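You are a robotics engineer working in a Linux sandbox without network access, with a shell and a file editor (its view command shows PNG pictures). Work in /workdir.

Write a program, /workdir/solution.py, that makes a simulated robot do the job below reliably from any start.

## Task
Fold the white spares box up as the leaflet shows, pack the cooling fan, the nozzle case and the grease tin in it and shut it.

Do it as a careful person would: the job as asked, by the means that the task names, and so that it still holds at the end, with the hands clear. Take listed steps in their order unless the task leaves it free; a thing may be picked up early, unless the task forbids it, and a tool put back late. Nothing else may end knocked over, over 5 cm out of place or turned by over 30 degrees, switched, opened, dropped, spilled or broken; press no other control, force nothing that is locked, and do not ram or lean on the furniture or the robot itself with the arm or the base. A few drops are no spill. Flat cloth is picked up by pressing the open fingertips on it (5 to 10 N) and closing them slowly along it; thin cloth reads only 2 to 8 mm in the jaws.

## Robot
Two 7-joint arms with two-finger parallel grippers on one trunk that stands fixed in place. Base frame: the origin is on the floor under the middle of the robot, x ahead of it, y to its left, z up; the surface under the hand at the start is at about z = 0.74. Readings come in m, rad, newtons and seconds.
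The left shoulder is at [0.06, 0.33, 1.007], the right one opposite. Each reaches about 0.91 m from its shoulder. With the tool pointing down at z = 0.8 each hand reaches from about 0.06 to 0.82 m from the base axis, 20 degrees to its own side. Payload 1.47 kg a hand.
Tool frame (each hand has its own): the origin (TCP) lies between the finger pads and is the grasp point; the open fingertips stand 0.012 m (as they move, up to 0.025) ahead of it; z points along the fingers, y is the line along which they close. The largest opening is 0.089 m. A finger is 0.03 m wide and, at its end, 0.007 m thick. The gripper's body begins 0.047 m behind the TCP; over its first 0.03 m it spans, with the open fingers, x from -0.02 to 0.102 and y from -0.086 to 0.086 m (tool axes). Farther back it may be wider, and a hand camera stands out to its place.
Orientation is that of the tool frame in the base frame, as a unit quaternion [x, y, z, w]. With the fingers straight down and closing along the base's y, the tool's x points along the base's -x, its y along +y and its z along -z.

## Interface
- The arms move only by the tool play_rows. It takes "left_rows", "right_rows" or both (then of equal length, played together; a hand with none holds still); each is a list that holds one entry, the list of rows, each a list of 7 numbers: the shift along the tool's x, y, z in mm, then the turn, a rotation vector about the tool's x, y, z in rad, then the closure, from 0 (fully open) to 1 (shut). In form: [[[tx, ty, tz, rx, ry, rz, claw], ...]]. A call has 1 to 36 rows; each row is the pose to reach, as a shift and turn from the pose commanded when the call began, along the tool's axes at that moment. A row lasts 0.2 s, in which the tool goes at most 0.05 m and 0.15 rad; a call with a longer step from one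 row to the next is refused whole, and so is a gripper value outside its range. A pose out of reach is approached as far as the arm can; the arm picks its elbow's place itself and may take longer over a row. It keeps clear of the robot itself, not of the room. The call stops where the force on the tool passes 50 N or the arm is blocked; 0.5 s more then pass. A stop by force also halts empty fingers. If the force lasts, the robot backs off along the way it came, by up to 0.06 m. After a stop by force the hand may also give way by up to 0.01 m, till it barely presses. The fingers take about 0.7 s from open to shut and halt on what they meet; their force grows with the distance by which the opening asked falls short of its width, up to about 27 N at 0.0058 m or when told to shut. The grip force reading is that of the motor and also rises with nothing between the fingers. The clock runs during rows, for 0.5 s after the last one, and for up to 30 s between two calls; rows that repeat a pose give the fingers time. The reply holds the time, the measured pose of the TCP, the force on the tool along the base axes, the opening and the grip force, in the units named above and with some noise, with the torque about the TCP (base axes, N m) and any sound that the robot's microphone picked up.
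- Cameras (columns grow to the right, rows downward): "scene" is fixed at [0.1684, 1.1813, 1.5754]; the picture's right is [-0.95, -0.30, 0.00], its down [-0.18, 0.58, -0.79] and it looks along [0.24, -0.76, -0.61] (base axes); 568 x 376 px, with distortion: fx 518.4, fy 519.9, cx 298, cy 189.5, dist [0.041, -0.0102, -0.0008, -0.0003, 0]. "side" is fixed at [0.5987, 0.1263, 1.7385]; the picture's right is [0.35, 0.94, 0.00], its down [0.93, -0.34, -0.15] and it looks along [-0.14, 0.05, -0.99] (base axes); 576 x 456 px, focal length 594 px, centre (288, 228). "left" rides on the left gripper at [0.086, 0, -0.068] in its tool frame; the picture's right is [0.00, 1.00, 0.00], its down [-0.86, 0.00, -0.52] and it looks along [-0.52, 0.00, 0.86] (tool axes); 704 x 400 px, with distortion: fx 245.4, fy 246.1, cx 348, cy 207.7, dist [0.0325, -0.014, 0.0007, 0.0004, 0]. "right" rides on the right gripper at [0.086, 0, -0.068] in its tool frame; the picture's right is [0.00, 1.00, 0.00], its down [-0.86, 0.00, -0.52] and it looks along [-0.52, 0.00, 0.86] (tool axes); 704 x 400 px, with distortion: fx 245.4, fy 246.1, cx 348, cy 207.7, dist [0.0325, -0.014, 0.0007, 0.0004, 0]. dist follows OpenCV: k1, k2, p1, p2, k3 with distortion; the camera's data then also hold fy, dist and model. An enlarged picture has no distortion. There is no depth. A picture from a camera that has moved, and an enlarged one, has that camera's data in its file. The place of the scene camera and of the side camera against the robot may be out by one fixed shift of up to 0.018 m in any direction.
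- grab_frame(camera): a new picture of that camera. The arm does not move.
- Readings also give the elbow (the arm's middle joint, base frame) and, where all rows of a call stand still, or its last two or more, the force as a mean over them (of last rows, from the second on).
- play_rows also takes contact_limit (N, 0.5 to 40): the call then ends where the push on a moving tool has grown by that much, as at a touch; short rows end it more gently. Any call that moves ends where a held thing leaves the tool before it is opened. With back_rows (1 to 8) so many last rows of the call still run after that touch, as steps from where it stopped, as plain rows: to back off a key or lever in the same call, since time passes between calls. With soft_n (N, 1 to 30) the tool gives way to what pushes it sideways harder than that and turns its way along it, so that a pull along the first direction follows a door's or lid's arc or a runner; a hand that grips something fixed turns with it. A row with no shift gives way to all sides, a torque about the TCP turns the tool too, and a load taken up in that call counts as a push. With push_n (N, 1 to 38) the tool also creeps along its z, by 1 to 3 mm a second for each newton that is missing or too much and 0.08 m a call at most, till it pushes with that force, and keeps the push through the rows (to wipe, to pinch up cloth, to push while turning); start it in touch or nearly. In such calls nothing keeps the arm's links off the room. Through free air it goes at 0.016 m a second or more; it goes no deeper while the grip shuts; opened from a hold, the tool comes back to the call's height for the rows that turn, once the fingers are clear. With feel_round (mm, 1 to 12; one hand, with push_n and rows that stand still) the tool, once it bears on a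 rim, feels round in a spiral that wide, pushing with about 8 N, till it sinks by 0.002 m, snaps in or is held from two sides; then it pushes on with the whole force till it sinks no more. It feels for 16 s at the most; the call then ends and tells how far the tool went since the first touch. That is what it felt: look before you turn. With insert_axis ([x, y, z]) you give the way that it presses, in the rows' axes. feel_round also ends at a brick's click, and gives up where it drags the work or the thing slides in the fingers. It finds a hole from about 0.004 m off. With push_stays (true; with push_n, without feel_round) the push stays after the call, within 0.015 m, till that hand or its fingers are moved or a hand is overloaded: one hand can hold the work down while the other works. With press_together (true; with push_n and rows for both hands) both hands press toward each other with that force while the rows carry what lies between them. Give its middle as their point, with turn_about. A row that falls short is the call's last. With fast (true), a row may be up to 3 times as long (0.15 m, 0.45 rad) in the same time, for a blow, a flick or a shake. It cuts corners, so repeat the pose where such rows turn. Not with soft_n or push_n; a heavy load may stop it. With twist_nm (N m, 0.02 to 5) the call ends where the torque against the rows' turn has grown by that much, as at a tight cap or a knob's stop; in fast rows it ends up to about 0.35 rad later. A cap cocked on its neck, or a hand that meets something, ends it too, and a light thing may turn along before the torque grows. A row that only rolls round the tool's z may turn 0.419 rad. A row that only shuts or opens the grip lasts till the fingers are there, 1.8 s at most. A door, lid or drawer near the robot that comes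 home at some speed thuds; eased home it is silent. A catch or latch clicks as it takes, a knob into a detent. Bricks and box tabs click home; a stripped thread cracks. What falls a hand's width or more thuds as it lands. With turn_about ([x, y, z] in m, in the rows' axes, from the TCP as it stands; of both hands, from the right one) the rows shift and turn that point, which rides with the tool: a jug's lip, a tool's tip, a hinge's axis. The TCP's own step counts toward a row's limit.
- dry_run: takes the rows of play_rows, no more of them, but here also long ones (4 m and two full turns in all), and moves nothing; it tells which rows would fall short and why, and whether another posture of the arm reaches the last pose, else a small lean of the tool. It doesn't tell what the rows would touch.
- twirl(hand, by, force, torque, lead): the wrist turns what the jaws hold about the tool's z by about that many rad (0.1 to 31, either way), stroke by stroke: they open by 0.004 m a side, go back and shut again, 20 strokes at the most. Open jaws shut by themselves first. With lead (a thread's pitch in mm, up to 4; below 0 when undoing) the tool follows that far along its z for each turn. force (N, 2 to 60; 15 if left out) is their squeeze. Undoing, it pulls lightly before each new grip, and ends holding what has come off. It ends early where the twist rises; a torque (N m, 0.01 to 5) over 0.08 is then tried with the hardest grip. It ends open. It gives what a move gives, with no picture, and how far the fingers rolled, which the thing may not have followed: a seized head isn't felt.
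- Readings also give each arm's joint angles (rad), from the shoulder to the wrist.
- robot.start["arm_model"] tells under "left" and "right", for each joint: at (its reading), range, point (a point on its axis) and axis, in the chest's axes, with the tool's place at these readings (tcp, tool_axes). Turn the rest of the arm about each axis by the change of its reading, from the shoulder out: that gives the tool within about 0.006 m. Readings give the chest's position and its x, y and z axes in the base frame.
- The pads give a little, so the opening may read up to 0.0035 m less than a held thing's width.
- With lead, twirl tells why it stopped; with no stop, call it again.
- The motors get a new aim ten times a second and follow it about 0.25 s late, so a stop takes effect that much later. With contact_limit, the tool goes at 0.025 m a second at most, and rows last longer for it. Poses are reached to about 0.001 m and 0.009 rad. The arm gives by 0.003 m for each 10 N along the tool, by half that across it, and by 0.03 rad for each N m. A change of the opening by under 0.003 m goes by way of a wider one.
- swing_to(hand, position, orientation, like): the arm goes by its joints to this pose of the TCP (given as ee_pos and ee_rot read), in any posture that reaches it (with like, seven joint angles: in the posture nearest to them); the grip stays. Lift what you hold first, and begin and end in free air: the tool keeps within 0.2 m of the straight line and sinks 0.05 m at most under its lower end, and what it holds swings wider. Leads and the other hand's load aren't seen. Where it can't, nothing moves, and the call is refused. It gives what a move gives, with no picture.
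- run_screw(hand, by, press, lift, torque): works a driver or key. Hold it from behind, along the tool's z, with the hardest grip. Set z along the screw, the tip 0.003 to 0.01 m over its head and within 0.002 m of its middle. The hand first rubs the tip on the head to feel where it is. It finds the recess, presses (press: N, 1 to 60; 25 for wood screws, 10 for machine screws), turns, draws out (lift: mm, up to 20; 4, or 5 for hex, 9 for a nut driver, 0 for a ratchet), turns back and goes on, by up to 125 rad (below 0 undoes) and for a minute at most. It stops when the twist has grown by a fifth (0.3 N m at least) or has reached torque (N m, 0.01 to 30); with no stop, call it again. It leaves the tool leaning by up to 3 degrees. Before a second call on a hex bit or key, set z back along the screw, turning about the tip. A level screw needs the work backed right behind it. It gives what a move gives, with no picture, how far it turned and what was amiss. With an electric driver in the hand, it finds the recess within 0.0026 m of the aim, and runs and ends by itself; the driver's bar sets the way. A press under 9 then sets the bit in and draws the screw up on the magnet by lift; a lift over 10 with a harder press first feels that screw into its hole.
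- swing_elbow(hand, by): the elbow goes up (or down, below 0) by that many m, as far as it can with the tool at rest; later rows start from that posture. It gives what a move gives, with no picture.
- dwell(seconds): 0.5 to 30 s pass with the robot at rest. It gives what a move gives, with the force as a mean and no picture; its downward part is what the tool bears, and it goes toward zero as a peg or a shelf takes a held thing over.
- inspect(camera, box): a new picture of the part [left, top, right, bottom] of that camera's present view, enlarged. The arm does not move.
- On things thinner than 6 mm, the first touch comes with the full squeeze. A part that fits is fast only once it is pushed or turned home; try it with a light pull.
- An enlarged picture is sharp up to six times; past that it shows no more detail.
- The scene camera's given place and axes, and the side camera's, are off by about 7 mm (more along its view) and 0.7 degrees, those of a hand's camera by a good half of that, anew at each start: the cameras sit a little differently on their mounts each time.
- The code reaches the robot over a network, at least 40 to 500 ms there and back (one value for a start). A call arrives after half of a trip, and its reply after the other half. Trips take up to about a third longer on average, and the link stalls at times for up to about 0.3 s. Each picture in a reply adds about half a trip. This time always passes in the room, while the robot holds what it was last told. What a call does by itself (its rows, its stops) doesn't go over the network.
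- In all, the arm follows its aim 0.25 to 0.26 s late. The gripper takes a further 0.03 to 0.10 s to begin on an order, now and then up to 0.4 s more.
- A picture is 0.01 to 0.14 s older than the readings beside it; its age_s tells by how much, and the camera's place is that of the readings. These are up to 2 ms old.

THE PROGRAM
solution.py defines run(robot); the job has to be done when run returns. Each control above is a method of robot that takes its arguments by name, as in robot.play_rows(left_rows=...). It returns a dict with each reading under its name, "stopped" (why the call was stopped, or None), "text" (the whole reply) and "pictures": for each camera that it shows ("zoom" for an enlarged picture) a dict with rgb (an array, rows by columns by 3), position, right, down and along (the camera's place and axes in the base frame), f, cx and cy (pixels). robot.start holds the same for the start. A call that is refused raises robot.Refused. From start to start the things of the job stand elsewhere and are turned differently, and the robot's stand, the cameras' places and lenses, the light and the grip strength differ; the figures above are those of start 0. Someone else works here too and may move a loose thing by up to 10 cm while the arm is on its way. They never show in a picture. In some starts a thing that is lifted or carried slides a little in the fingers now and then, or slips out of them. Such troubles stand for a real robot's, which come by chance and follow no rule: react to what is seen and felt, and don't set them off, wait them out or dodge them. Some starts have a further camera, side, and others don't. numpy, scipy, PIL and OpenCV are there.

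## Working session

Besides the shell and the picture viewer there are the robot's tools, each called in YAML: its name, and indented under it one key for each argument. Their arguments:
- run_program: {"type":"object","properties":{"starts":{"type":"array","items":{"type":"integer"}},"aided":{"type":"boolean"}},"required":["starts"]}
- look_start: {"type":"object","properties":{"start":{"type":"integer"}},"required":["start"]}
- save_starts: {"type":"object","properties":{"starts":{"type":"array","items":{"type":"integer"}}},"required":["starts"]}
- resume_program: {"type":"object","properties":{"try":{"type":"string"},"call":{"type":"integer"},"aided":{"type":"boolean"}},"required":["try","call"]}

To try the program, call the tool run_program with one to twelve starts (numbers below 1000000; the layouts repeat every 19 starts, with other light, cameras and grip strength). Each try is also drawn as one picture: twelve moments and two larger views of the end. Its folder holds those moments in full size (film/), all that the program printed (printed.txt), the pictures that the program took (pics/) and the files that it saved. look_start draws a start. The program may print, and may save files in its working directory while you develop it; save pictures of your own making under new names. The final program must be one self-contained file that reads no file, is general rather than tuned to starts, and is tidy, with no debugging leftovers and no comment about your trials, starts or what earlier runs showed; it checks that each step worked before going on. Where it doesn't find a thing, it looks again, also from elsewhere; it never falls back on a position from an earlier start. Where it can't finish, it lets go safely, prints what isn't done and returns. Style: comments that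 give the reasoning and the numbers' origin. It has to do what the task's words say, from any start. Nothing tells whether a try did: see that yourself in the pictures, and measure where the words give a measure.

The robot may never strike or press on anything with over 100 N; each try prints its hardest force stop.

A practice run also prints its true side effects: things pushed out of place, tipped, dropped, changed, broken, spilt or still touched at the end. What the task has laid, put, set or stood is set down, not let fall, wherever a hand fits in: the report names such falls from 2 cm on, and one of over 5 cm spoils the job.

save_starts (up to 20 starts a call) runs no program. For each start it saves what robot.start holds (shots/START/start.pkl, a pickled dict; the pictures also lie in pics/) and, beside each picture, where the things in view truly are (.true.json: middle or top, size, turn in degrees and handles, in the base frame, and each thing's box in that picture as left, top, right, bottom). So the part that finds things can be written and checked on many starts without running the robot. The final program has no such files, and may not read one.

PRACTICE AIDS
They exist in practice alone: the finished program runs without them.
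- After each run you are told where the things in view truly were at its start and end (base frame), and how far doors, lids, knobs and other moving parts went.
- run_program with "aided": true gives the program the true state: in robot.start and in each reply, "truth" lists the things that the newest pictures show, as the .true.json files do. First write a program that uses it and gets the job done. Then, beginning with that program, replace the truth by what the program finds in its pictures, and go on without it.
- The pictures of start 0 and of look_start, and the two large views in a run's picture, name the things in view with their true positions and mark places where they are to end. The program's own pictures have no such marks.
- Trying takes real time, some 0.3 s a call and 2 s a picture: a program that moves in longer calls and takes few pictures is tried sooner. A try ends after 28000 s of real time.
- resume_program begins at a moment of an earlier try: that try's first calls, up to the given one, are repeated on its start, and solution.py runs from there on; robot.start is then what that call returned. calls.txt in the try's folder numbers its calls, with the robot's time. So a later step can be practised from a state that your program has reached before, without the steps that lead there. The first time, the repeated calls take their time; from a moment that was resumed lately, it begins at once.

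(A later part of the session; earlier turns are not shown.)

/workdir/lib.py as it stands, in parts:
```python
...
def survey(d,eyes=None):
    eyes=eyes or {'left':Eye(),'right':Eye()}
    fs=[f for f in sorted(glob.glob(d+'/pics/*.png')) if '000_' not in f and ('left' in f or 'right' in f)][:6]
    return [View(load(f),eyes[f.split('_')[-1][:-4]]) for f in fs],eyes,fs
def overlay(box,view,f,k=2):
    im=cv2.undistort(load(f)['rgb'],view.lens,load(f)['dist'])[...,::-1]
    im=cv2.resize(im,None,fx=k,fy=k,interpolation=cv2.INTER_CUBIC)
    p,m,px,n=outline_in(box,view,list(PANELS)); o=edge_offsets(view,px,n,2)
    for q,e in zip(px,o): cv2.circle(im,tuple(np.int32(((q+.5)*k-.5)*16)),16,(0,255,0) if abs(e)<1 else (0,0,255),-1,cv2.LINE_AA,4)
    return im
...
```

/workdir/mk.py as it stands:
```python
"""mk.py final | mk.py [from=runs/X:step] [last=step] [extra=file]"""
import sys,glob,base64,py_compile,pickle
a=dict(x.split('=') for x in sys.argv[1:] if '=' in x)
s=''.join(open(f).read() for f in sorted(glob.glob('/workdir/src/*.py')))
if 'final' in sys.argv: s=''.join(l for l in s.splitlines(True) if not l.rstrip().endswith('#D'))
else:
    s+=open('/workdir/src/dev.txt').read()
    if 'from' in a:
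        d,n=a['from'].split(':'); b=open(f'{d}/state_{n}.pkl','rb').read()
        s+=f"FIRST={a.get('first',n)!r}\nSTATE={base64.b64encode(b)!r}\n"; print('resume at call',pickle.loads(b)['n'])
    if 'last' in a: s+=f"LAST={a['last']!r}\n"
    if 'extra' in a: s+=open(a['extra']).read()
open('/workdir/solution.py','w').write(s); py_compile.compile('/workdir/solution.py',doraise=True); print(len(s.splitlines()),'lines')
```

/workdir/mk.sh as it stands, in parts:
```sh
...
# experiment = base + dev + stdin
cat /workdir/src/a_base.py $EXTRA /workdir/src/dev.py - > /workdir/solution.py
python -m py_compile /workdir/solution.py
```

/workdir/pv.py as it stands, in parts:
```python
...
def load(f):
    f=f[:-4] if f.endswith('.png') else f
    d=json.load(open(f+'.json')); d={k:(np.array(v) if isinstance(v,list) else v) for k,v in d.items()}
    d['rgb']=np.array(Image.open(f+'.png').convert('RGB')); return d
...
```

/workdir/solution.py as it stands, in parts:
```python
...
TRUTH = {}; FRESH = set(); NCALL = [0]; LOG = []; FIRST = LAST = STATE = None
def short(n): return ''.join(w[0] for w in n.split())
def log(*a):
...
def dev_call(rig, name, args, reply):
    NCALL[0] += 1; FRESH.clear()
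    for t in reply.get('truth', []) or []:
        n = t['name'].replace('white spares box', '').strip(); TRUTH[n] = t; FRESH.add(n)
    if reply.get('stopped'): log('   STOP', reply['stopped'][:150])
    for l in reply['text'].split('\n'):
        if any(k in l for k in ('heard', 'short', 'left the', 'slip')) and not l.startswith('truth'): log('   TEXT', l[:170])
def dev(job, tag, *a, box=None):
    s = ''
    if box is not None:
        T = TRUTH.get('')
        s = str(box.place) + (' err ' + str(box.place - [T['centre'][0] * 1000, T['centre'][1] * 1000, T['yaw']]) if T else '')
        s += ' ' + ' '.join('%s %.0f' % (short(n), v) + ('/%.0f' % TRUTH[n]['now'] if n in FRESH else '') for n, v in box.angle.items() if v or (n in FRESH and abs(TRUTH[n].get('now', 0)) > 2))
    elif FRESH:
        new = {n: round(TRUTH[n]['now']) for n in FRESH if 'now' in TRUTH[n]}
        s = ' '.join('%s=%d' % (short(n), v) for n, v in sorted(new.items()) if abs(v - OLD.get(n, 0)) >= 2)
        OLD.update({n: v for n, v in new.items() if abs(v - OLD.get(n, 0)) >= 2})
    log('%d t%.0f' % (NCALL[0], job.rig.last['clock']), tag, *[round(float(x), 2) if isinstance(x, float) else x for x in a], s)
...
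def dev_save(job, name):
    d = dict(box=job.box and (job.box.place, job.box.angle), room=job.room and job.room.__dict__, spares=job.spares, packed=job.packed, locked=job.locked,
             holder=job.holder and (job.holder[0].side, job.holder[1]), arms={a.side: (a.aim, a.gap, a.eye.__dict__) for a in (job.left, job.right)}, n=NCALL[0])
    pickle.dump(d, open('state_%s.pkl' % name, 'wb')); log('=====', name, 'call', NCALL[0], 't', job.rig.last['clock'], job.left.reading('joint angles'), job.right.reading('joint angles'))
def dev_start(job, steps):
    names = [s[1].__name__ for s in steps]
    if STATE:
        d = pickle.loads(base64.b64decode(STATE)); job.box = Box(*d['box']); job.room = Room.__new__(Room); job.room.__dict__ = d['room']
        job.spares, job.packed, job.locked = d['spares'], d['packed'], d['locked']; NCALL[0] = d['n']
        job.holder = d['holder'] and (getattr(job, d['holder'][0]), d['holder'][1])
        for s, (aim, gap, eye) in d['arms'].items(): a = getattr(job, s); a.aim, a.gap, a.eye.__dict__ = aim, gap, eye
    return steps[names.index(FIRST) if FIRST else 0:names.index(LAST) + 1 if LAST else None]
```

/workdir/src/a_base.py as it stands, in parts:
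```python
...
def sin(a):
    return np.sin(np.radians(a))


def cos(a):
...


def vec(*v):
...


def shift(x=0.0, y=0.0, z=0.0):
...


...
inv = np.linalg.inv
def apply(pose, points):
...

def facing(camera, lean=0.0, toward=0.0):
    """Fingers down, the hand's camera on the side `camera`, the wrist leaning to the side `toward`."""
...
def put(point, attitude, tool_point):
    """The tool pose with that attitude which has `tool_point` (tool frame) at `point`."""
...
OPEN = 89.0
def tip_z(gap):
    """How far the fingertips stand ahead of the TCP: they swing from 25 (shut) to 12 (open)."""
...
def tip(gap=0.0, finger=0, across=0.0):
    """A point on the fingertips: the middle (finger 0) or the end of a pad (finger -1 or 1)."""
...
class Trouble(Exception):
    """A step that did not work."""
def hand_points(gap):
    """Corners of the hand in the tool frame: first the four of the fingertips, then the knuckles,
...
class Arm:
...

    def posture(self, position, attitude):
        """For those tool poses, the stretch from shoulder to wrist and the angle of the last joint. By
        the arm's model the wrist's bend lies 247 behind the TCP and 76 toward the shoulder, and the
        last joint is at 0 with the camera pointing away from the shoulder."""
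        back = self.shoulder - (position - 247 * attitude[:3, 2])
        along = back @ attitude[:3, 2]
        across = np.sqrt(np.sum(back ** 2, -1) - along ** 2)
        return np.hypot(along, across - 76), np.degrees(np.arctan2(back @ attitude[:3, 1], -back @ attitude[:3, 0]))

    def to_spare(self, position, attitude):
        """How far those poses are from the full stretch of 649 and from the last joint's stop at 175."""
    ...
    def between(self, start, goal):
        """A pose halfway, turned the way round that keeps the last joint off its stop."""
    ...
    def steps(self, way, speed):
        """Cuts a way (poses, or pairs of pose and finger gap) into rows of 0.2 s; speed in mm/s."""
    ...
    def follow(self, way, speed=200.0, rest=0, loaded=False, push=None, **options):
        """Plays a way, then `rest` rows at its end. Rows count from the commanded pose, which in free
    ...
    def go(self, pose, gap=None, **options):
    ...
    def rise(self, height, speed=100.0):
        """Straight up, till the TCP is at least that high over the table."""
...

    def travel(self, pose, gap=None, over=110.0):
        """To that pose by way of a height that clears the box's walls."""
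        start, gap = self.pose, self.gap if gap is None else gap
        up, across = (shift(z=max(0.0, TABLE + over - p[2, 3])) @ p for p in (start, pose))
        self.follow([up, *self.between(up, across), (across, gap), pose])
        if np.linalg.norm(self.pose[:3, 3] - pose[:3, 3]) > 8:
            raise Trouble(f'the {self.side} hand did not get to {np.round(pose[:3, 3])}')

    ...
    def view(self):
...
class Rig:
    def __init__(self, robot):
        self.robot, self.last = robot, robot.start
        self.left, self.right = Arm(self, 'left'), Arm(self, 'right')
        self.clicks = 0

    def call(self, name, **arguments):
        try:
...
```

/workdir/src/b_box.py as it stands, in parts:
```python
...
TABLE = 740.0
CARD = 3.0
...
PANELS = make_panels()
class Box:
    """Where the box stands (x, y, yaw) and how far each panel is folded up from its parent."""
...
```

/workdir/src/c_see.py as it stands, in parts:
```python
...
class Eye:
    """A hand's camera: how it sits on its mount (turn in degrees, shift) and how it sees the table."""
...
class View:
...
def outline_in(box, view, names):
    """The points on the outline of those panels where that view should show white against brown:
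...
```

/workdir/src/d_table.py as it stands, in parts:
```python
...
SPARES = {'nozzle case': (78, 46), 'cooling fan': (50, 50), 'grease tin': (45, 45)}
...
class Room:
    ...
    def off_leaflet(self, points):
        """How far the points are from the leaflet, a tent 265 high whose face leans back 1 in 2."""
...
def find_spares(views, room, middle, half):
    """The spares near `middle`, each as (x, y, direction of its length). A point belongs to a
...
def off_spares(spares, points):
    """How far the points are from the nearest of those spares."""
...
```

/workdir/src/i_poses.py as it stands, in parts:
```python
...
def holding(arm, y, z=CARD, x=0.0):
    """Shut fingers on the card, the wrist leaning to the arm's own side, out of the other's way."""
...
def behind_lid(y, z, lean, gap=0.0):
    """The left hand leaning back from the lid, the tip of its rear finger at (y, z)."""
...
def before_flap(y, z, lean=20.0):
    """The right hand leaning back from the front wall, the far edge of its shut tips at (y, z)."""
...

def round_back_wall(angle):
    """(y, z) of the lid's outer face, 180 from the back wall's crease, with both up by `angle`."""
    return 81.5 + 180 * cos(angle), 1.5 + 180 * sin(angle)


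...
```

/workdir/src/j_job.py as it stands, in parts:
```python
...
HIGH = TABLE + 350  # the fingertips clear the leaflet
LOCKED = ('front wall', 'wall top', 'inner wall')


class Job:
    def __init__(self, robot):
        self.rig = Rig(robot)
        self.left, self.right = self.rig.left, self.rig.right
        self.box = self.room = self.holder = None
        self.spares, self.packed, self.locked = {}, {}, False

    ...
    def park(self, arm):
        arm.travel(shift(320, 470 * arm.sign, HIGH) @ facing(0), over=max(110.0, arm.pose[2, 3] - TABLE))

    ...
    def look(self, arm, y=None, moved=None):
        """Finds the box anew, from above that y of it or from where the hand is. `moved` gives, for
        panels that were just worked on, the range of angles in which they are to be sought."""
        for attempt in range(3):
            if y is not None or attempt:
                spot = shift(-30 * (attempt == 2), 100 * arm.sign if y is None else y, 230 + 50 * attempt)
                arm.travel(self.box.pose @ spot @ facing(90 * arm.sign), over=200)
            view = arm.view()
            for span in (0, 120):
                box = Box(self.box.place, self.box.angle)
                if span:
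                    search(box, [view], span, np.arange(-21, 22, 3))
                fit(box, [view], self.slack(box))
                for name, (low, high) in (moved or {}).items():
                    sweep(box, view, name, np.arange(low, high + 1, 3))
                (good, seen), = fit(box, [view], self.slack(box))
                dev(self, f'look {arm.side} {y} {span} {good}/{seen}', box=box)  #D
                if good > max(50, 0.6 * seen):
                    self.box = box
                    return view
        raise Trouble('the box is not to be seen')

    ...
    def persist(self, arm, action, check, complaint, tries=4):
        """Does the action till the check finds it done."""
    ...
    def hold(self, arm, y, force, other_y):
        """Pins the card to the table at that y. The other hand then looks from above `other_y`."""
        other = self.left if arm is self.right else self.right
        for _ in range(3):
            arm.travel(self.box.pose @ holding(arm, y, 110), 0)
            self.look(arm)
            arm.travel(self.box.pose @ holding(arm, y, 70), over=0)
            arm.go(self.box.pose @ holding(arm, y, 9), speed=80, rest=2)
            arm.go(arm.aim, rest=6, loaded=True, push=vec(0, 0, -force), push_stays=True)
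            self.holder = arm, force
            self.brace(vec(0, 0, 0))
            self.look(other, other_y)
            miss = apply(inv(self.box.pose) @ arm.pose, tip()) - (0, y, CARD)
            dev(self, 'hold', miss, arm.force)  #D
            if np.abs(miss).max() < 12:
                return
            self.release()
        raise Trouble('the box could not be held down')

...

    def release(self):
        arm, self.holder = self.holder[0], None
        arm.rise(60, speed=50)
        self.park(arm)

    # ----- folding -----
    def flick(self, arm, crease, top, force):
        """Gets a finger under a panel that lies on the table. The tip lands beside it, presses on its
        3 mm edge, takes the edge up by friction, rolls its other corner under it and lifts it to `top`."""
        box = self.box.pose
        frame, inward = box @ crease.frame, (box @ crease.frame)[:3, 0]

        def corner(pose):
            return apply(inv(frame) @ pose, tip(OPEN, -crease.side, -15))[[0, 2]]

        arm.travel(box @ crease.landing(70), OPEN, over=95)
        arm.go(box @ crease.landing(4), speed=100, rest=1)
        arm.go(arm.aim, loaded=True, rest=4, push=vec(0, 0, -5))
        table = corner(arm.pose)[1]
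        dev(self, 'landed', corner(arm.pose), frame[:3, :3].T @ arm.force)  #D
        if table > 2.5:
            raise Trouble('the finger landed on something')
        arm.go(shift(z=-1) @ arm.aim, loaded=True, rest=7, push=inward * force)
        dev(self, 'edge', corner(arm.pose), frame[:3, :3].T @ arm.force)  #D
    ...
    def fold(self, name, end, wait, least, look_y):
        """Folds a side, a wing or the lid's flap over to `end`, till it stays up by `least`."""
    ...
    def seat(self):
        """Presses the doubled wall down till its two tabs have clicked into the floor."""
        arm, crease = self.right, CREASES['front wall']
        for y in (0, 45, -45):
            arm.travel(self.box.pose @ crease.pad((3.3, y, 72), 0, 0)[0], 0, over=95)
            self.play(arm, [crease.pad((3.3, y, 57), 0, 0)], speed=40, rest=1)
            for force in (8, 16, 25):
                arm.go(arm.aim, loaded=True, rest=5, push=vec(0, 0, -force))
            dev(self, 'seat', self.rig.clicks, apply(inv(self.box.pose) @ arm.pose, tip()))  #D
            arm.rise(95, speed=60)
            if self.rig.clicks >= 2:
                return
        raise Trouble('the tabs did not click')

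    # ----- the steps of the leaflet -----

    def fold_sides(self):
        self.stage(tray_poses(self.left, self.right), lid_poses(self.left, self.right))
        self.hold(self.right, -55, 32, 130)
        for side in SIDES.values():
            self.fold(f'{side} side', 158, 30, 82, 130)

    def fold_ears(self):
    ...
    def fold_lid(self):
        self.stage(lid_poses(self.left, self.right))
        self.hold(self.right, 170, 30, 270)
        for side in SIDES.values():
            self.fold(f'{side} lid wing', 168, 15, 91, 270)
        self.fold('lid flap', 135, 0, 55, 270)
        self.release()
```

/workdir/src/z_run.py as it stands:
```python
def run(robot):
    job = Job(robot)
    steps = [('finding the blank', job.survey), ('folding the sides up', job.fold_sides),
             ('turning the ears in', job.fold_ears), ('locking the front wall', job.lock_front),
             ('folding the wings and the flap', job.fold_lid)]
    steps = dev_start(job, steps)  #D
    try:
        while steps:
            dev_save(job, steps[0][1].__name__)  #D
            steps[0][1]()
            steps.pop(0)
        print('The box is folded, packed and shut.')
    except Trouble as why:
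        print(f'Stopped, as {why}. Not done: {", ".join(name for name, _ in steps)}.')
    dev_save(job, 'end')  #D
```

```bash
cd /workdir; python - <<'E'
def sub(f,a,b,n=1):
    s=open(f).read(); assert s.count(a)>=1,(f,a); open(f,'w').write(s.replace(a,b) if n==0 else s.replace(a,b,n))
sub('src/a_base.py','''    def travel(self, pose, gap=None, over=110.0):
        """To that pose by way of a height that clears the box's walls."""
        start, gap = self.pose, self.gap if gap is None else gap
''','''    def travel(self, pose, gap=None, over=0.0):
        """To that pose by way of a height that clears the box, or a greater one."""
        start, gap, over = self.pose, self.gap if gap is None else gap, max(over, self.rig.ceiling)
''')
sub('src/a_base.py','''        self.clicks = 0
''','''        self.clicks = 0
        self.ceiling = 100.0  # a TCP this high clears the box
''')
sub('src/j_job.py',"over=max(110.0, arm.pose[2, 3] - TABLE))","over=arm.pose[2, 3] - TABLE)")
sub('src/j_job.py',"arm.travel(self.box.pose @ holding(arm, y, 70), over=0)","arm.go(self.box.pose @ holding(arm, y, 70))")
sub('src/j_job.py',", OPEN, over=95)",", OPEN)")
sub('src/j_job.py',", 0, over=95)",", 0)")
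sub('src/j_job.py',"""spot = shift(-30 * (attempt == 2), 100 * arm.sign if y is None else y, 230 + 50 * attempt)
""","""height = max(230, self.rig.ceiling + 20) + 40 * attempt
                spot = shift(-30 * (attempt == 2), 100 * arm.sign if y is None else y, height)
""")
sub('src/j_job.py',"dev(self, f'look {arm.side} {y} {span} {good}/{seen}', box=box)  #D","dev(self, f'look {arm.side} {y} {span} {good}/{seen}', box=box, view=view)  #D")
sub('src/i_poses.py','''def round_back_wall(angle):
    """(y, z) of the lid's outer face, 180 from the back wall's crease, with both up by `angle`."""
    return 81.5 + 180 * cos(angle), 1.5 + 180 * sin(angle)
''','''def round_back_wall(angle, lean, gap=0.0):
    """On the lid's outer face, 180 from the back wall's crease, with both up by `angle`."""
    return behind_lid(81.5 + 180 * cos(angle), 1.5 + 180 * sin(angle), lean, gap)


def astride_flap(rise, gap, above=14.0):
    """The left hand's fingers on both sides of the flap, with back wall and lid lifted by `rise`."""
    radius, lean = 202.5 - min(1.5, rise / 13), 12 - 0.7 * rise
    point = 0, 81.5 + radius * cos(rise) + above * sin(lean), 1.5 + radius * sin(rise) + above * cos(lean)
    return put(point, facing(0, lean, 90), tip(gap)), gap


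def on_lid(gape, radius=86.0):
    """The left hand's rear finger on the lid, which is `gape` short of shut over an upright back wall."""
    return behind_lid(81.5 - radius * cos(gape) + 3 * sin(gape), 51 + radius * sin(gape) + 3 * cos(gape),
                      np.interp(gape, [24, 75], [27, 40]), OPEN)


def on_flap(gape, bend):
    """The right hand on the flap of that lid, 28 below its crease, with the flap bent by `bend`."""
    slope = bend - gape
    return before_flap(81.5 - 153 * cos(gape) - 28 * cos(slope) - 1.5 * sin(slope),
                       51 + 153 * sin(gape) - 28 * sin(slope) + 1.5 * cos(slope))


def gripping(name, x, y, camera, z):
    """Fingers down on both sides of a spare at (x, y), their tips at that z."""
    return put((x, y, z), facing(camera), tip(SPARES[name][1]))


def finger_points(gap):
    """Points all round both fingers near their tips, in the tool frame."""
    return np.array([(x, s * (gap / 2 + out), tip_z(gap)) for x in (-15, 0, 15) for s in (-1, 1) for out in (0, 12)])


def off_tray(points):
    """How far the points (box frame) are from the folded tray's walls, and from the lid behind it."""
    x, y = abs(points[..., 0]), points[..., 1]
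    return np.max([x - 93, -83 - y, y - 300, np.minimum(89 - x, 73 - abs(y))], 0)
''')
s=open('src/j_job.py').read()
i=s.index('    # ----- the steps of the leaflet -----')
open('src/j_job.py','w').write(s[:i]); steps=s[i:]
open('src/k_pack.py','w').write('''    def lift_lid(self):
        """Lifts lid and back wall by the flap, so that they stay far enough off the table for a finger."""
        arm = self.left

        def action():
            start = self.box.angle['back wall']
            arm.travel(self.box.pose @ astride_flap(start, 45, 70)[0], 45)
            self.play(arm, [astride_flap(start, 45)], speed=80)
            self.play(arm, [astride_flap(start, 0)], rest=4, loaded=True)
            dev(self, 'pinch', arm.width, self.box.pose[:3, :3].T @ arm.force)  #D
            try:
                self.play(arm, [astride_flap(a, 0) for a in np.linspace(start, 55, 7)[1:]], speed=80, loaded=True, rest=5)
                dev(self, 'lifted', arm.width, self.box.pose[:3, :3].T @ arm.force)  #D
                self.play(arm, [astride_flap(40, 0), astride_flap(28, 0)], speed=80, loaded=True)
            finally:
                arm.go(arm.aim, 50, loaded=True, rest=2)
            self.play(arm, [astride_flap(28, 50, 75)], speed=80, loaded=True)
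            self.box.angle['back wall'] = 16.0

        def check():
            self.look(arm, 300, {'back wall': (0, 45)})
            return self.box.angle['back wall'] > 10

        self.persist(arm, action, check, 'the lid does not come off the table')

    def stand_back(self):
        """Stands the back wall up against the ears. It springs back half way, clear of the packing."""
        arm = self.left

        def action():
            arm.travel(self.box.pose @ behind_lid(330, 160, 20)[0], 0)
            self.play(arm, [behind_lid(330, 30, 45), behind_lid(255, 28, 45)], speed=120)
            self.rig.ceiling = 240.0
            self.play(arm, [round_back_wall(a, np.interp(a, [40, 80], [45, 35])) for a in range(20, 101, 10)],
                      speed=100, loaded=True)
            dev(self, 'upright', self.box.pose[:3, :3].T @ arm.force)  #D
            self.rig.call('dwell', seconds=20)
            self.play(arm, [round_back_wall(a, 40) for a in range(90, 34, -11)] + [behind_lid(320, 120, 30)],
                      speed=100, loaded=True)
            self.box.angle['back wall'] = 45.0

        def check():
            self.look(arm, 300, {'back wall': (0, 90)})
            return self.box.angle['back wall'] > 33

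        self.persist(arm, action, check, 'the back wall does not stay up', tries=3)

    # ----- packing -----

    def in_box(self, spare):
        x, y, _ = apply(inv(self.box.pose), (*spare[:2], TABLE))
        return abs(x) < 88 and abs(y) < 75

    def spot(self, view, middle, half):
        """Notes the spares that the view shows near `middle`, and returns their names."""
        found = find_spares([view], self.room, middle, half)
        dev_spares(self, found)  #D
        self.spares.update(found)
        self.packed -= {name for name, spare in found.items() if not self.in_box(spare)}
        return set(found)

    def seek(self, name):
        """Looks for a spare where it was last seen, then over the whole table."""
        arm = self.right
        spots = [(*self.spares.pop(name)[:2], TABLE + 250)] if name in self.spares else []
        for spot in spots + [(x, y, HIGH) for y in (-200, -380, -20, 160) for x in (400, 520)]:
            arm.travel(shift(*spot) @ facing(-60), over=spot[2] - TABLE)
            if name in self.spot(arm.view(), spot, 330):
                return
        raise Trouble(f'the {name} is not to be seen')

    def finger_room(self, name, pose, gap):
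        """How near the fingers in that pose come to the tray and to the other spares."""
        points = apply(pose, finger_points(gap))
        others = {other: spare for other, spare in self.spares.items() if other != name}
        return min(off_spares(others, points).min(), off_tray(apply(inv(self.box.pose), points)).min())

    def grip_on(self, name):
        """The best way to take that spare: (ease, camera direction, opening). The case has to be
        taken across its width and the fan by two of its sides; the tin is round."""
        x, y, angle = self.spares[name]
        options = []
        for camera in angle + np.arange(0, 360, {'nozzle case': 180, 'cooling fan': 90, 'grease tin': 15}[name]):
            pose = gripping(name, x, y, camera, TABLE + 5)
            reach, roll = self.right.to_spare(pose[:3, 3], pose)
            for play in (22, 16, 10):
                gap = SPARES[name][1] + play
                hand = apply(pose, hand_points(gap))
                body = apply(inv(self.box.pose), hand[4:])
                ease = min(self.finger_room(name, pose, gap) / 8, play / 22, reach / 30, (roll - 3) / 20,
                           self.room.off_leaflet(hand).min() / 20, 1 if body[:, 1].max() < 110 else off_tray(body).min() / 20)
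                options.append((ease - abs((camera + 60 + 180) % 360 - 180) / 3000, camera, gap))
        return max(options)

    def place_for(self, name):
        """The spare's place on the floor (box frame), or if something lies there, the nearest free one.
        The places keep clear of the wings and the flap, which come down inside the walls."""
        length, width = SPARES[name]
        body = np.array([(x * length / 2, y * width / 2, 15) for x in (-1, 0, 1) for y in (-1, 0, 1)])
        others = {other: spare for other, spare in self.spares.items() if other != name}
        places = [(x, y) for x in range(-44, 45, 4) for y in range(-58 + length // 2, 68 - length // 2, 4)]
        for place in [PLACES[name]] + sorted(places, key=lambda p: np.linalg.norm(vec(*p) - PLACES[name])):
            pose = self.box.pose @ gripping(name, *place, -90, 8)
            if self.finger_room(name, pose, width + 9) > 2 and off_spares(others, apply(pose, body)).min() > 4:
                return place
        raise Trouble(f'there is no room for the {name}')

    def pick(self, name):
        """Takes the spare, if a last look from close above finds it where it was. Returns whether."""
        arm, width = self.right, SPARES[name][1]
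        (_, camera, gap), known = self.grip_on(name), self.spares[name]
        arm.travel(gripping(name, *known[:2], camera, TABLE + 85), gap)
        if name not in self.spot(arm.view(), known, 150):
            self.seek(name)
            return False
        ease, turned, gap = self.grip_on(name)
        x, y, _ = self.spares[name]
        if np.hypot(x - known[0], y - known[1]) > 12 or ease < 0:
            return False
        floor = TABLE + CARD * self.in_box(self.spares[name])
        above = gripping(name, x, y, turned, floor + 85)
        arm.follow([*arm.between(arm.pose, above), (above, gap), gripping(name, x, y, turned, floor + 36)])
        if arm.go(gripping(name, x, y, turned, floor + 5), speed=25, contact_limit=8):
            raise Trouble(f'a finger came down on something beside the {name}')
        arm.go(arm.aim, 0, loaded=True, rest=3)
        dev(self, 'gripped', name, arm.width, arm.force)  #D
        if abs(arm.width - width) > 5:
            raise Trouble(f'the {name} is not between the fingers')
        self.carried = name
        return True

    def carry(self, name):
        """Into the box: just clear of the other spares as far as the wall, then just clear of that."""
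        arm, place = self.right, self.place_for(name)
        goal, start = self.box.pose @ gripping(name, *place, -90, 74), arm.pose
        way = [shift(z=28) @ start]
        line = np.linspace(start[:3, 3], goal[:3, 3], 40)
        near = np.flatnonzero(off_tray(apply(inv(self.box.pose), line)) < 55)[0]
        if near:
            outside = goal.copy()
            outside[:3, 3] = *line[near, :2], way[0][2, 3]
            way += [*arm.between(way[0], outside), outside]
        way.append(shift(z=goal[2, 3] - way[-1][2, 3]) @ way[-1])
        arm.follow([*way, *arm.between(way[-1], goal), goal], speed=120)
        dev(self, 'over', name, arm.width, arm.force)  #D
        arm.go(shift(z=-40) @ goal, speed=60)
        tip_height = self.set_down(40)
        if abs(arm.width - SPARES[name][1]) > 16 or tip_height > 22:
            raise Trouble(f'the {name} did not come to lie on the floor')
        self.spares[name] = vec(*apply(self.box.pose, (*place, 0))[:2], self.box.place[2] - 90)
        self.packed.add(name)

    def set_down(self, depth):
        """Lowers what the right hand holds till it touches, and lets go. Returns the fingertips' height."""
        arm = self.right
        arm.go(shift(z=-depth) @ arm.pose, speed=20, contact_limit=3)
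        height = apply(arm.pose, tip(arm.width))[2] - TABLE
        dev(self, 'set down', height, arm.width, arm.force)  #D
        arm.go(arm.pose, arm.width + 9, rest=3)
        self.carried = None
        arm.rise(110, speed=80)
        return height

    def drop_nothing(self):
        """After a mishap: sets down what is still between the fingers, else just opens them."""
        arm = self.right
        if self.carried and arm.width > 12:
            self.set_down(apply(arm.pose, tip(arm.width))[2] - TABLE - 2)
        else:
            self.carried = None
            arm.go(arm.pose, min(OPEN, arm.width + 10), rest=2)
            arm.rise(110, speed=60)

    # ----- shutting -----

    def bring_lid_down(self):
        """The left hand brings the lid over while the right one backs the front wall, since nothing
        holds the box now. The right hand then bends the flap in and guides it down inside the wall."""
        left, right = self.left, self.right

        def gently(arm, way, speed):
            self.play(arm, way, speed=speed, loaded=True)
            dev(self, 'shut ' + arm.side, self.box.pose[:3, :3].T @ arm.force)  #D
            if np.linalg.norm(arm.force) > 14:  # a lid that runs free takes 5 N at the most
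                raise Trouble('the lid catches on something')

        right.travel(self.box.pose @ before_flap(-125, 110, 30)[0], 0)
        self.play(right, [before_flap(-100, 44, 30), before_flap(-83.5, 44, 30)], speed=80)
        start = min(35, self.box.angle['back wall'] - 10)
        left.travel(self.box.pose @ shift(y=70, z=25) @ round_back_wall(start, 55, OPEN)[0], OPEN)
        try:
            gently(left, [round_back_wall(a, np.interp(a, [40, 90], [55, 40]), OPEN) for a in np.linspace(start, 100, 6)], 100)
            gently(left, [on_lid(75, 125), *map(on_lid, (70, 60, 50, 40))], 70)
            gently(left, [on_lid(32), on_lid(24)], 40)
            gently(right, [before_flap(-105, 50, 30), before_flap(-110, 112), on_flap(24, 50), on_flap(24, 66)], 80)
            gently(right, [on_flap(24, 85), on_flap(24, 100), on_flap(23, 118)], 30)
            gently(right, [on_flap(18, 118), on_flap(13.5, 116)], 30)
            gently(left, [behind_lid(4.2, 65.5, 24, OPEN)], 30)
        finally:
            y, z = apply(inv(self.box.pose) @ right.pose, tip(0, 0, -15))[1:]
            self.play(right, [before_flap(min(y - 20, -100), z + 3), before_flap(-125, 110)], speed=60)
            left.go(self.box.pose @ shift(y=20, z=80) @ inv(self.box.pose) @ left.pose, speed=60)

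    def press_lid(self):
        """The lid has no stop and could be pressed into the box, so it is pressed level by position."""
        arm = self.right
        self.play(arm, [before_flap(-40, 110, 0), before_flap(-40, 75, 0)], speed=100)
        self.play(arm, [before_flap(-40, 52, 0)], speed=25, contact_limit=15)
        dev(self, 'pressed', apply(inv(self.box.pose) @ arm.pose, tip()), arm.force)  #D
        self.rig.call('dwell', seconds=20)
        arm.rise(110, speed=30)

''')
open('src/m_steps.py','w').write(steps.replace('''        self.fold('lid flap', 135, 0, 55, 270)
        self.release()
''','''        self.fold('lid flap', 135, 0, 55, 270)
        self.release(park=False)

    def raise_back(self):
        self.hold(self.right, 25, 25, 270)
        self.lift_lid()
        self.stand_back()
        self.park(self.left)
        self.release(park=False)

    def pack(self):
        for _ in range(15):
            self.spot(self.look(self.right, -120), apply(self.box.pose, (0, -160, 0)), 300)
            loose = [name for name in SPARES if name not in self.packed]
            if not loose:
                return
            for name in loose:
                if name not in self.spares:
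                    self.seek(name)
            # The easiest first, and of those the nearest: it makes room, and nothing is carried over it.
            name = max(loose, key=lambda n: min(self.grip_on(n)[0], 0.8)
                       - np.linalg.norm(self.spares[n][:2] - self.box.place[:2]) / 2000)
            if self.in_box(self.spares[name]) and self.grip_on(name)[0] < 0:
                self.packed.add(name)
                continue
            try:
                if self.pick(name):
                    self.carry(name)
            except Trouble as why:
                print(f'Trying again, as {why}.')
                self.drop_nothing()
        raise Trouble('not all the spares are in the box')

    def shut(self):
        def action():
            self.bring_lid_down()
            self.press_lid()
            self.box.angle.update({'back wall': 88.0, 'lid': 91.0, 'lid flap': 89.0, 'left lid wing': 92.0, 'right lid wing': 92.0})

        def check():
            self.park(self.left)
            self.rig.call('dwell', seconds=5)
            self.look(self.right, -110, {'back wall': (40, 94), 'lid': (1, 100)})
            return self.box.angle['back wall'] > 83 and self.box.angle['back wall'] + self.box.angle['lid'] > 175

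        self.look(self.right, -120, {'back wall': (21, 90)})
        self.persist(self.right, action, check, 'the lid does not stay shut')

    def let_go(self):
        """Leaves nothing held and both hands clear."""
        for arm in (self.right, self.left):
            try:
                if arm is self.right and self.carried:
                    self.drop_nothing()
                arm.rise(self.rig.ceiling, speed=60)
                self.park(arm)
            except Trouble as why:
                print(f'The {arm.side} hand stays where it is, as {why}.')
'''))
sub('src/j_job.py','''    def release(self):
        arm, self.holder = self.holder[0], None
        arm.rise(60, speed=50)
        self.park(arm)
''','''    def release(self, park=True):
        arm, self.holder = self.holder[0], None
        arm.rise(60, speed=50)
        if park:
            self.park(arm)
''')
sub('src/j_job.py','''self.box = self.room = self.holder = None
        self.spares, self.packed, self.locked = {}, {}, False''','''self.box = self.room = self.holder = self.carried = None
        self.spares, self.packed, self.locked = {}, set(), False''')
sub('src/j_job.py',"LOCKED = ('front wall', 'wall top', 'inner wall')\n","LOCKED = ('front wall', 'wall top', 'inner wall')\nPLACES = {'nozzle case': (-40, 0), 'cooling fan': (40, -28), 'grease tin': (40, 33)}  # on the box's floor\n")
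sub('src/z_run.py',"('folding the wings and the flap', job.fold_lid)]","('folding the wings and the flap', job.fold_lid), ('raising the back wall', job.raise_back),\n             ('packing the spares', job.pack), ('shutting the lid', job.shut)]")
sub('src/z_run.py',"    dev_save(job, 'end')  #D\n","    dev_save(job, 'end')  #D\n    job.let_go()\n")
sub('src/dev.txt',"def dev(job, tag, *a, box=None):\n    s = ''\n","""LOOKS = []
def dev_spares(job, found):
    log('   spares', *['%s %s' % (short(n), v) + (' err %s' % (v[:2] - np.array(TRUTH[n]['centre'][:2]) * 1000) if n in TRUTH else '') for n, v in found.items()], '| unseen', [short(n) for n in SPARES if n in FRESH and n not in found])
def dev(job, tag, *a, box=None, view=None):
    s = ''
    if view is not None:
        LOOKS.append((NCALL[0], tag, box.place, dict(box.angle), view.nominal[:3, 3], dict(view.eye.__dict__), {n: TRUTH[n] for n in FRESH})); pickle.dump(LOOKS, open('looks.pkl', 'wb'))
""")
sub('src/dev.txt',"    if reply.get('stopped'):","""    if 'left_ee_pos' in reply and name != 'grab_frame':
        with open('joints.txt', 'a') as f: print(NCALL[0], 't%.1f' % reply['clock'], name[:5], *[x for s in ('left', 'right') for x in (s[0].upper(), np.round(np.array(reply[s + '_ee_pos']) * 1000).astype(int), np.round(np.degrees(reply[s + '_joint angles'])).astype(int), np.round(np.array(reply[s + '_elbow']) * 1000).astype(int))], file=f)
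    if reply.get('stopped'):""")
sub('src/dev.txt',"n=NCALL[0])","n=NCALL[0], ceiling=job.rig.ceiling)")
sub('src/dev.txt',"d['packed'], d['locked']; NCALL[0] = d['n']","set(d['packed']), d['locked']; NCALL[0] = d['n']; job.rig.ceiling = d.get('ceiling', 100.0)")
E
cat > ov.py <<'E'
"""ov.py run call... : overlays of looks"""
import sys,pickle
exec(open('/workdir/lib.py').read())
def looks(d):
    fs=[f for f in sorted(glob.glob(d+'/pics/*.png')) if 'left' in f or 'right' in f]
    pos={f:np.array(json.load(open(f[:-4]+'.json'))['position'])*1000 for f in fs}
    out=[];k=0
    for n,tag,place,angle,p,eye,T in pickle.load(open(d+'/looks.pkl','rb')):
        while np.linalg.norm(pos[fs[k]]-p)>0.11: k+=1
        e=Eye(); e.__dict__=eye; out.append((n,tag,Box(place,angle),fs[k],e,T))
    return out
if __name__=='__main__':
    ims=[];seen=set()
    for n,tag,box,f,e,T in looks(sys.argv[1])[::-1]:
        if str(n) in sys.argv[2:] and n not in seen:
            seen.add(n); v=View(load(f),e); im=overlay(box,v,f,2); px=outline_in(box,v,list(PANELS))[2]; c=np.int32((px.min(0)+px.max(0)))
            x=np.clip(c[0]-320,0,1408-640);y=np.clip(c[1]-280,0,800-560); im=im[y:y+560,x:x+640].copy(); cv2.putText(im,f'{n} {tag}',(5,20),0,0.6,(255,0,0),2); ims.insert(0,im)
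    while len(ims)%2 and len(ims)>1: ims.append(0*ims[0])
    cv2.imwrite('/workdir/v/a.png',np.vstack([np.hstack(ims[i:i+2]) for i in range(0,len(ims),2)]))
E
python mk.py from=runs/046_start11:end first=raise_back
```

```text
resume at call 222
1528 lines
```

```bash
cd /workdir; python mk.py
```

```text
1526 lines
```

run_program:
  starts: [3,7,13,16]
  aided: true

```text
start 3: the program ran to its end; ended at 357 s after 107 calls; force stops 0; side effects: none; picture: runs/047_start3/film.png
truly, at the start (base frame, m): white spares box middle [0.534, 0.033, 0.741], turned 8.0 degrees; cooling fan middle [0.575, -0.216, 0.75], turned 9.0 degrees; white spares box inside top [0.533, 0.035, 0.743], turned 8.0 degrees; nozzle case middle [0.407, -0.176, 0.75], turned 15.0 degrees; grease tin middle [0.728, -0.105, 0.75], turned 44.0 degrees; white spares box back wall middle [0.519, 0.138, 0.741], turned to -0.0 degrees (shut 90.0, open 0.0); white spares box lid middle [0.506, 0.238, 0.741], turned to 0.0 degrees (shut 90.0, open 0.0); white spares box right back ear middle [0.634, 0.153, 0.741], turned to 0.0 degrees (shut 90.0, open 0.0); white spares box right lid wing middle [0.61, 0.256, 0.741], turned to 0.0 degrees (shut 90.0, open 0.0); white spares box left back ear middle [0.404, 0.122, 0.741], turned to 0.0 degrees (shut 90.0, open 0.0); white spares box left lid wing middle [0.4, 0.227, 0.741], turned to 0.0 degrees (shut 90.0, open 0.0); white spares box lid flap middle [0.492, 0.334, 0.741], turned to 0.0 degrees (shut 90.0, open 0.0); white spares box inner wall middle [0.556, -0.127, 0.741], turned to 0.0 degrees (shut 90.0, open 0.0); white spares box right side middle [0.649, 0.049, 0.741], turned to 0.0 degrees (shut 90.0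, open 0.0); white spares box left side middle [0.419, 0.017, 0.741], turned to 0.0 degrees (shut 90.0, open 0.0); white spares box wall top middle [0.552, -0.1, 0.741], turned to -0.0 degrees (shut 90.0, open 0.0)
truly, at the end (base frame, m): white spares box middle [0.525, 0.029, 0.741], turned 4.0 degrees; cooling fan middle [0.575, -0.216, 0.75], turned 9.0 degrees; white spares box inside top [0.525, 0.031, 0.743], turned 4.0 degrees; nozzle case middle [0.407, -0.176, 0.75], turned 15.0 degrees; grease tin middle [0.728, -0.105, 0.75], turned 44.0 degrees; white spares box lid flap middle [0.506, 0.332, 0.742], turned to 0.0 degrees (shut 90.0, open 0.0); white spares box left lid wing middle [0.406, 0.233, 0.742], turned to 0.1 degrees (shut 90.0, open 0.0)
truly, parts that move: white spares box back wall turns from 90 (shut) to 0 (open) degrees: -0 at the start, -0 to 0.3 on the way, 0 at the end; white spares box lid turns from 90 (shut) to 0 (open) degrees: 0 at the start, -0.3 to 0 on the way, -0 at the end; white spares box right back ear turns from 90 (shut) to 0 (open) degrees: 0 at the start, -23.9 to 164.2 on the way, 97.9 at the end; white spares box right lid wing turns from 90 (shut) to 0 (open) degrees: 0 at the start, 0 to 0.1 on the way, 0.1 at the end; white spares box left back ear turns from 90 (shut) to 0 (open) degrees: 0 at the start, -53.2 to 161.1 on the way, 95.9 at the end; white spares box left lid wing turns from 90 (shut) to 0 (open) degrees: 0 at the start, 0 to 0.1 on the way, 0.1 at the end; white spares box lid flap turns from 90 (shut) to 0 (open) degrees: 0 at the start, 0 to 0 on the way, 0 at the end; white spares box inner wall turns from 90 (shut) to 0 (open) degrees: 0 at the start, 0 to 0 on the way, -0 at the end
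Stopped, as the right side leans outward. Not done: turning the ears in, locking the front wall, folding the wings and the flap, raising the back wall, packing the spares, shutting the lid.

start 7: the program ran to its end; ended at 393 s after 124 calls; force stops 0; side effects: none; picture: runs/047_start7/film.png
truly, at the start (base frame, m): white spares box middle [0.358, 0.106, 0.741], turned -19.0 degrees; cooling fan middle [0.328, -0.163, 0.75], turned -169.0 degrees; white spares box inside top [0.359, 0.108, 0.743], turned -19.0 degrees; nozzle case middle [0.463, -0.193, 0.75], turned -66.0 degrees; grease tin middle [0.553, -0.102, 0.75], turned 126.0 degrees; white spares box right side middle [0.468, 0.067, 0.741], turned to 0.0 degrees (shut 90.0, open 0.0); white spares box back wall middle [0.394, 0.206, 0.741], turned to -0.0 degrees (shut 90.0, open 0.0); white spares box front wall middle [0.323, 0.006, 0.741], turned to -0.0 degrees (shut 90.0, open 0.0); white spares box left side middle [0.249, 0.145, 0.741], turned to 0.0 degrees (shut 90.0, open 0.0); white spares box wall top middle [0.314, -0.02, 0.741], turned to -0.0 degrees (shut 90.0, open 0.0); white spares box right back ear middle [0.503, 0.167, 0.741], turned to 0.0 degrees (shut 90.0, open 0.0); white spares box right front ear middle [0.432, -0.034, 0.741], turned to -0.0 degrees (shut 90.0, open 0.0); white spares box inner wall middle [0.304, -0.046, 0.741], turned to 0.0 degrees (shut 90.0, open 0.0); white spares box left back ear middle [0.284, 0.245, 0.741], turned to 0.0 degrees (shut 90.0, open 0.0); white spares box left front ear middle [0.213, 0.044, 0.741], turned to -0.0 degrees (shut 90.0, open 0.0); white spares box lid middle [0.427, 0.302, 0.741], turned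 to 0.0 degrees (shut 90.0, open 0.0)
truly, at the end (base frame, m): white spares box middle [0.365, 0.102, 0.742], turned -11.0 degrees; cooling fan middle [0.328, -0.163, 0.75], turned -169.0 degrees; white spares box inside top [0.365, 0.104, 0.743], turned -11.0 degrees; nozzle case middle [0.463, -0.193, 0.75], turned -66.0 degrees; grease tin middle [0.553, -0.102, 0.75], turned 126.0 degrees; white spares box lid flap middle [0.422, 0.4, 0.742], turned to 0.1 degrees (shut 90.0, open 0.0); white spares box left lid wing middle [0.301, 0.329, 0.742], turned to 0.2 degrees (shut 90.0, open 0.0); white spares box lid middle [0.404, 0.306, 0.741], turned to 0.0 degrees (shut 90.0, open 0.0); white spares box left back ear middle [0.313, 0.187, 0.769], turned to 98.9 degrees (shut 90.0, open 0.0); white spares box right lid wing middle [0.508, 0.289, 0.742], turned to 0.2 degrees (shut 90.0, open 0.0); white spares box back wall middle [0.385, 0.206, 0.742], turned to -0.0 degrees (shut 90.0, open 0.0)
truly, parts that move: white spares box right side turns from 90 (shut) to 0 (open) degrees: 0 at the start, 0 to 146.5 on the way, 80.4 at the end; white spares box back wall turns from 90 (shut) to 0 (open) degrees: -0 at the start, -0 to 0.2 on the way, -0 at the end; white spares box front wall turns from 90 (shut) to 0 (open) degrees: -0 at the start, -0 to 0.1 on the way, 0 at the end; white spares box left side turns from 90 (shut) to 0 (open) degrees: 0 at the start, 0 to 151.8 on the way, 83.5 at the end; white spares box wall top turns from 90 (shut) to 0 (open) degrees: -0 at the start, -0 to -0 on the way, -0 at the end; white spares box right back ear turns from 90 (shut) to 0 (open) degrees: 0 at the start, -27.9 to 166.6 on the way, 99.6 at the end; white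 spares box right front ear turns from 90 (shut) to 0 (open) degrees: -0 at the start, -27.9 to -0 on the way, -13.4 at the end; white spares box inner wall turns from 90 (shut) to 0 (open) degrees: 0 at the start, 0 to 0 on the way, -0 at the end
Trying again, as the edge slipped off the finger.
Trying again, as the edge slipped off the finger.
Trying again, as the edge slipped off the finger.
Stopped, as the right hand did not get to [347.  -8. 970.]. Not done: turning the ears in, locking the front wall, folding the wings and the flap, raising the back wall, packing the spares, shutting the lid.

start 13: the program ran to its end; ended at 573 s after 198 calls; force stops 0; side effects: none; picture: runs/047_start13/film.png
truly, at the start (base frame, m): white spares box middle [0.37, 0.273, 0.741], turned -36.0 degrees; cooling fan middle [0.278, -0.05, 0.75], turned -24.0 degrees; white spares box inside top [0.371, 0.274, 0.743], turned -36.0 degrees; nozzle case middle [0.529, -0.1, 0.75], turned 139.0 degrees; grease tin middle [0.415, -0.005, 0.75], turned 0.0 degrees; white spares box right back ear middle [0.526, 0.291, 0.741], turned to 0.0 degrees (shut 90.0, open 0.0); white spares box back wall middle [0.432, 0.359, 0.741], turned to -0.0 degrees (shut 90.0, open 0.0); white spares box right side middle [0.465, 0.205, 0.741], turned to 0.0 degrees (shut 90.0, open 0.0); white spares box right lid wing middle [0.579, 0.382, 0.741], turned to 0.0 degrees (shut 90.0, open 0.0); white spares box lid middle [0.491, 0.441, 0.741], turned to 0.0 degrees (shut 90.0, open 0.0); white spares box left back ear middle [0.338, 0.426, 0.741], turned to 0.0 degrees (shut 90.0, open 0.0); white spares box right front ear middle [0.402, 0.118, 0.741], turned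 to -0.0 degrees (shut 90.0, open 0.0); white spares box left side middle [0.276, 0.34, 0.741], turned to 0.0 degrees (shut 90.0, open 0.0); white spares box front wall middle [0.308, 0.186, 0.741], turned to -0.0 degrees (shut 90.0, open 0.0); white spares box left lid wing middle [0.407, 0.505, 0.741], turned to 0.0 degrees (shut 90.0, open 0.0); leaflet middle [0.742, 0.233, 0.873], turned -95.0 degrees
truly, at the end (base frame, m): white spares box middle [0.373, 0.243, 0.742], turned -9.0 degrees; cooling fan middle [0.278, -0.05, 0.75], turned -24.0 degrees; white spares box inside top [0.373, 0.245, 0.743], turned -9.0 degrees; nozzle case middle [0.529, -0.1, 0.75], turned 139.0 degrees; grease tin middle [0.415, -0.005, 0.75], turned 0.0 degrees; white spares box left lid wing middle [0.3, 0.467, 0.742], turned to 0.3 degrees (shut 90.0, open 0.0); white spares box left back ear middle [0.321, 0.326, 0.765], turned to 98.7 degrees (shut 90.0, open 0.0); white spares box lid middle [0.404, 0.448, 0.741], turned to 0.0 degrees (shut 90.0, open 0.0); white spares box lid flap middle [0.418, 0.543, 0.742], turned to 0.1 degrees (shut 90.0, open 0.0); white spares box back wall middle [0.389, 0.348, 0.742], turned to -0.0 degrees (shut 90.0, open 0.0); white spares box right back ear middle [0.447, 0.307, 0.765], turned to 98.7 degrees (shut 90.0, open 0.0); white spares box left side middle [0.283, 0.257, 0.766], turned to 91.0 degrees (shut 90.0, open 0.0); white spares box right lid wing middle [0.509, 0.435, 0.742], turned to 0.3 degrees (shut 90.0, open 0.0); white spares box right side middle [0.463, 0.229, 0.766], turned to 91.4 degrees (shut 90.0, open 0.0); white spares box wall top middle [0.361, 0.165, 0.791], turned to 89.9 degrees (shut 90.0, open 0.0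); white spares box left front ear middle [0.3, 0.175, 0.766], turned to 89.7 degrees (shut 90.0, open 0.0)
truly, parts that move: white spares box right back ear turns from 90 (shut) to 0 (open) degrees: 0 at the start, -49.3 to 165.3 on the way, 98.7 at the end; white spares box back wall turns from 90 (shut) to 0 (open) degrees: -0 at the start, -0.1 to 0.3 on the way, -0 at the end; white spares box right side turns from 90 (shut) to 0 (open) degrees: 0 at the start, 0 to 151.9 on the way, 91.4 at the end; white spares box right lid wing turns from 90 (shut) to 0 (open) degrees: 0 at the start, 0 to 0.4 on the way, 0.3 at the end; white spares box lid turns from 90 (shut) to 0 (open) degrees: 0 at the start, -0.3 to 0.1 on the way, 0 at the end; white spares box left back ear turns from 90 (shut) to 0 (open) degrees: 0 at the start, -47 to 164.8 on the way, 98.7 at the end; white spares box right front ear turns from 90 (shut) to 0 (open) degrees: -0 at the start, -49.3 to 167 on the way, 89.9 at the end; white spares box left side turns from 90 (shut) to 0 (open) degrees: 0 at the start, 0 to 151.2 on the way, 91 at the end
Trying again, as the edge slipped off the finger.
Stopped, as the right hand was stopped in row 5 (right hand): the arm was blocked (hand on something outside); the commanded pose is now the measured one. Not done: folding the wings and the flap, raising the back wall, packing the spares, shutting the lid.

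start 16: the program ran to its end; ended at 180 s after 83 calls; force stops 1, the hardest at 50 N; side effects: none; picture: runs/047_start16/film.png
truly, at the start (base frame, m): white spares box middle [0.371, 0.209, 0.741], turned 17.0 degrees; cooling fan middle [0.299, -0.161, 0.75], turned -93.0 degrees; white spares box inside top [0.37, 0.21, 0.743], turned 17.0 degrees; nozzle case middle [0.431, -0.111, 0.75], turned -46.0 degrees; grease tin middle [0.25, -0.042, 0.75], turned 33.0 degrees; white spares box inner wall middle [0.417, 0.054, 0.741], turned to 0.0 degrees (shut 90.0, open 0.0); white spares box wall top middle [0.409, 0.08, 0.741], turned to -0.0 degrees (shut 90.0, open 0.0); white spares box right side middle [0.482, 0.242, 0.741], turned to 0.0 degrees (shut 90.0, open 0.0); white spares box back wall middle [0.341, 0.31, 0.741], turned to -0.0 degrees (shut 90.0, open 0.0); white spares box front wall middle [0.401, 0.107, 0.741], turned to -0.0 degrees (shut 90.0, open 0.0); white spares box right back ear middle [0.452, 0.343, 0.741], turned to 0.0 degrees (shut 90.0, open 0.0); white spares box left front ear middle [0.29, 0.072, 0.741], turned to -0.0 degrees (shut 90.0, open 0.0); white spares box right front ear middle [0.513, 0.139, 0.741], turned to -0.0 degrees (shut 90.0, open 0.0); white spares box left side middle [0.26, 0.175, 0.741], turned to 0.0 degrees (shut 90.0, open 0.0); white spares box left back ear middle [0.23, 0.277, 0.741], turned to 0.0 degrees (shut 90.0, open 0.0); leaflet middle [0.695, 0.274, 0.873], turned -76.0 degrees
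truly, at the end (base frame, m): white spares box middle [0.376, 0.208, 0.742], turned 12.0 degrees; cooling fan middle [0.299, -0.161, 0.75], turned -93.0 degrees; white spares box inside top [0.376, 0.21, 0.743], turned 12.0 degrees; nozzle case middle [0.431, -0.111, 0.75], turned -46.0 degrees; grease tin middle [0.25, -0.042, 0.75], turned 33.0 degrees; white spares box lid flap middle [0.315, 0.506, 0.741], turned to 0.0 degrees (shut 90.0, open 0.0); white spares box lid middle [0.334, 0.411, 0.741], turned to 0.0 degrees (shut 90.0, open 0.0); white spares box left lid wing middle [0.23, 0.393, 0.742], turned to 0.0 degrees (shut 90.0, open 0.0); white spares box right lid wing middle [0.437, 0.435, 0.742], turned to 0.2 degrees (shut 90.0, open 0.0); white spares box back wall middle [0.355, 0.312, 0.742], turned to -0.0 degrees (shut 90.0, open 0.0); white spares box left back ear middle [0.241, 0.288, 0.742], turned to 0.2 degrees (shut 90.0, open 0.0); white spares box right back ear middle [0.468, 0.335, 0.742], turned to 0.0 degrees (shut 90.0, open 0.0)
truly, parts that move: white spares box inner wall turns from 90 (shut) to 0 (open) degrees: 0 at the start, 0 to 0 on the way, -0 at the end; white spares box wall top turns from 90 (shut) to 0 (open) degrees: -0 at the start, -0 to -0 on the way, -0 at the end; white spares box right side turns from 90 (shut) to 0 (open) degrees: 0 at the start, 0 to 0.3 on the way, 0.3 at the end; white spares box back wall turns from 90 (shut) to 0 (open) degrees: -0 at the start, -0 to -0 on the way, -0 at the end; white spares box front wall turns from 90 (shut) to 0 (open) degrees: -0 at the start, -0 to 0.1 on the way, 0.1 at the end; white spares box right back ear turns from 90 (shut) to 0 (open) degrees: 0 at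 the start, 0 to 0 on the way, 0 at the end; white spares box left front ear turns from 90 (shut) to 0 (open) degrees: -0 at the start, -0 to 0.2 on the way, 0.1 at the end; white spares box right front ear turns from 90 (shut) to 0 (open) degrees: -0 at the start, -0 to 0.1 on the way, 0.1 at the end
Trying again, as the left hand was stopped in row 4 (left hand): the arm was blocked (hand on something outside); the commanded pose is now the measured one.
Trying again, as the edge slipped off the finger.
Trying again, as the edge slipped off the finger.
Trying again, as the left hand was stopped in row 4 (right hand): the force on the tool passed its limit at 50 N (the readings are from after the stop); the commanded pose is now the measured one.
Trying again, as the edge slipped off the finger.
Stopped, as the left side does not stay up. Not done: folding the sides up, turning the ears in, locking the front wall, folding the wings and the flap, raising the back wall, packing the spares, shutting the lid.
```

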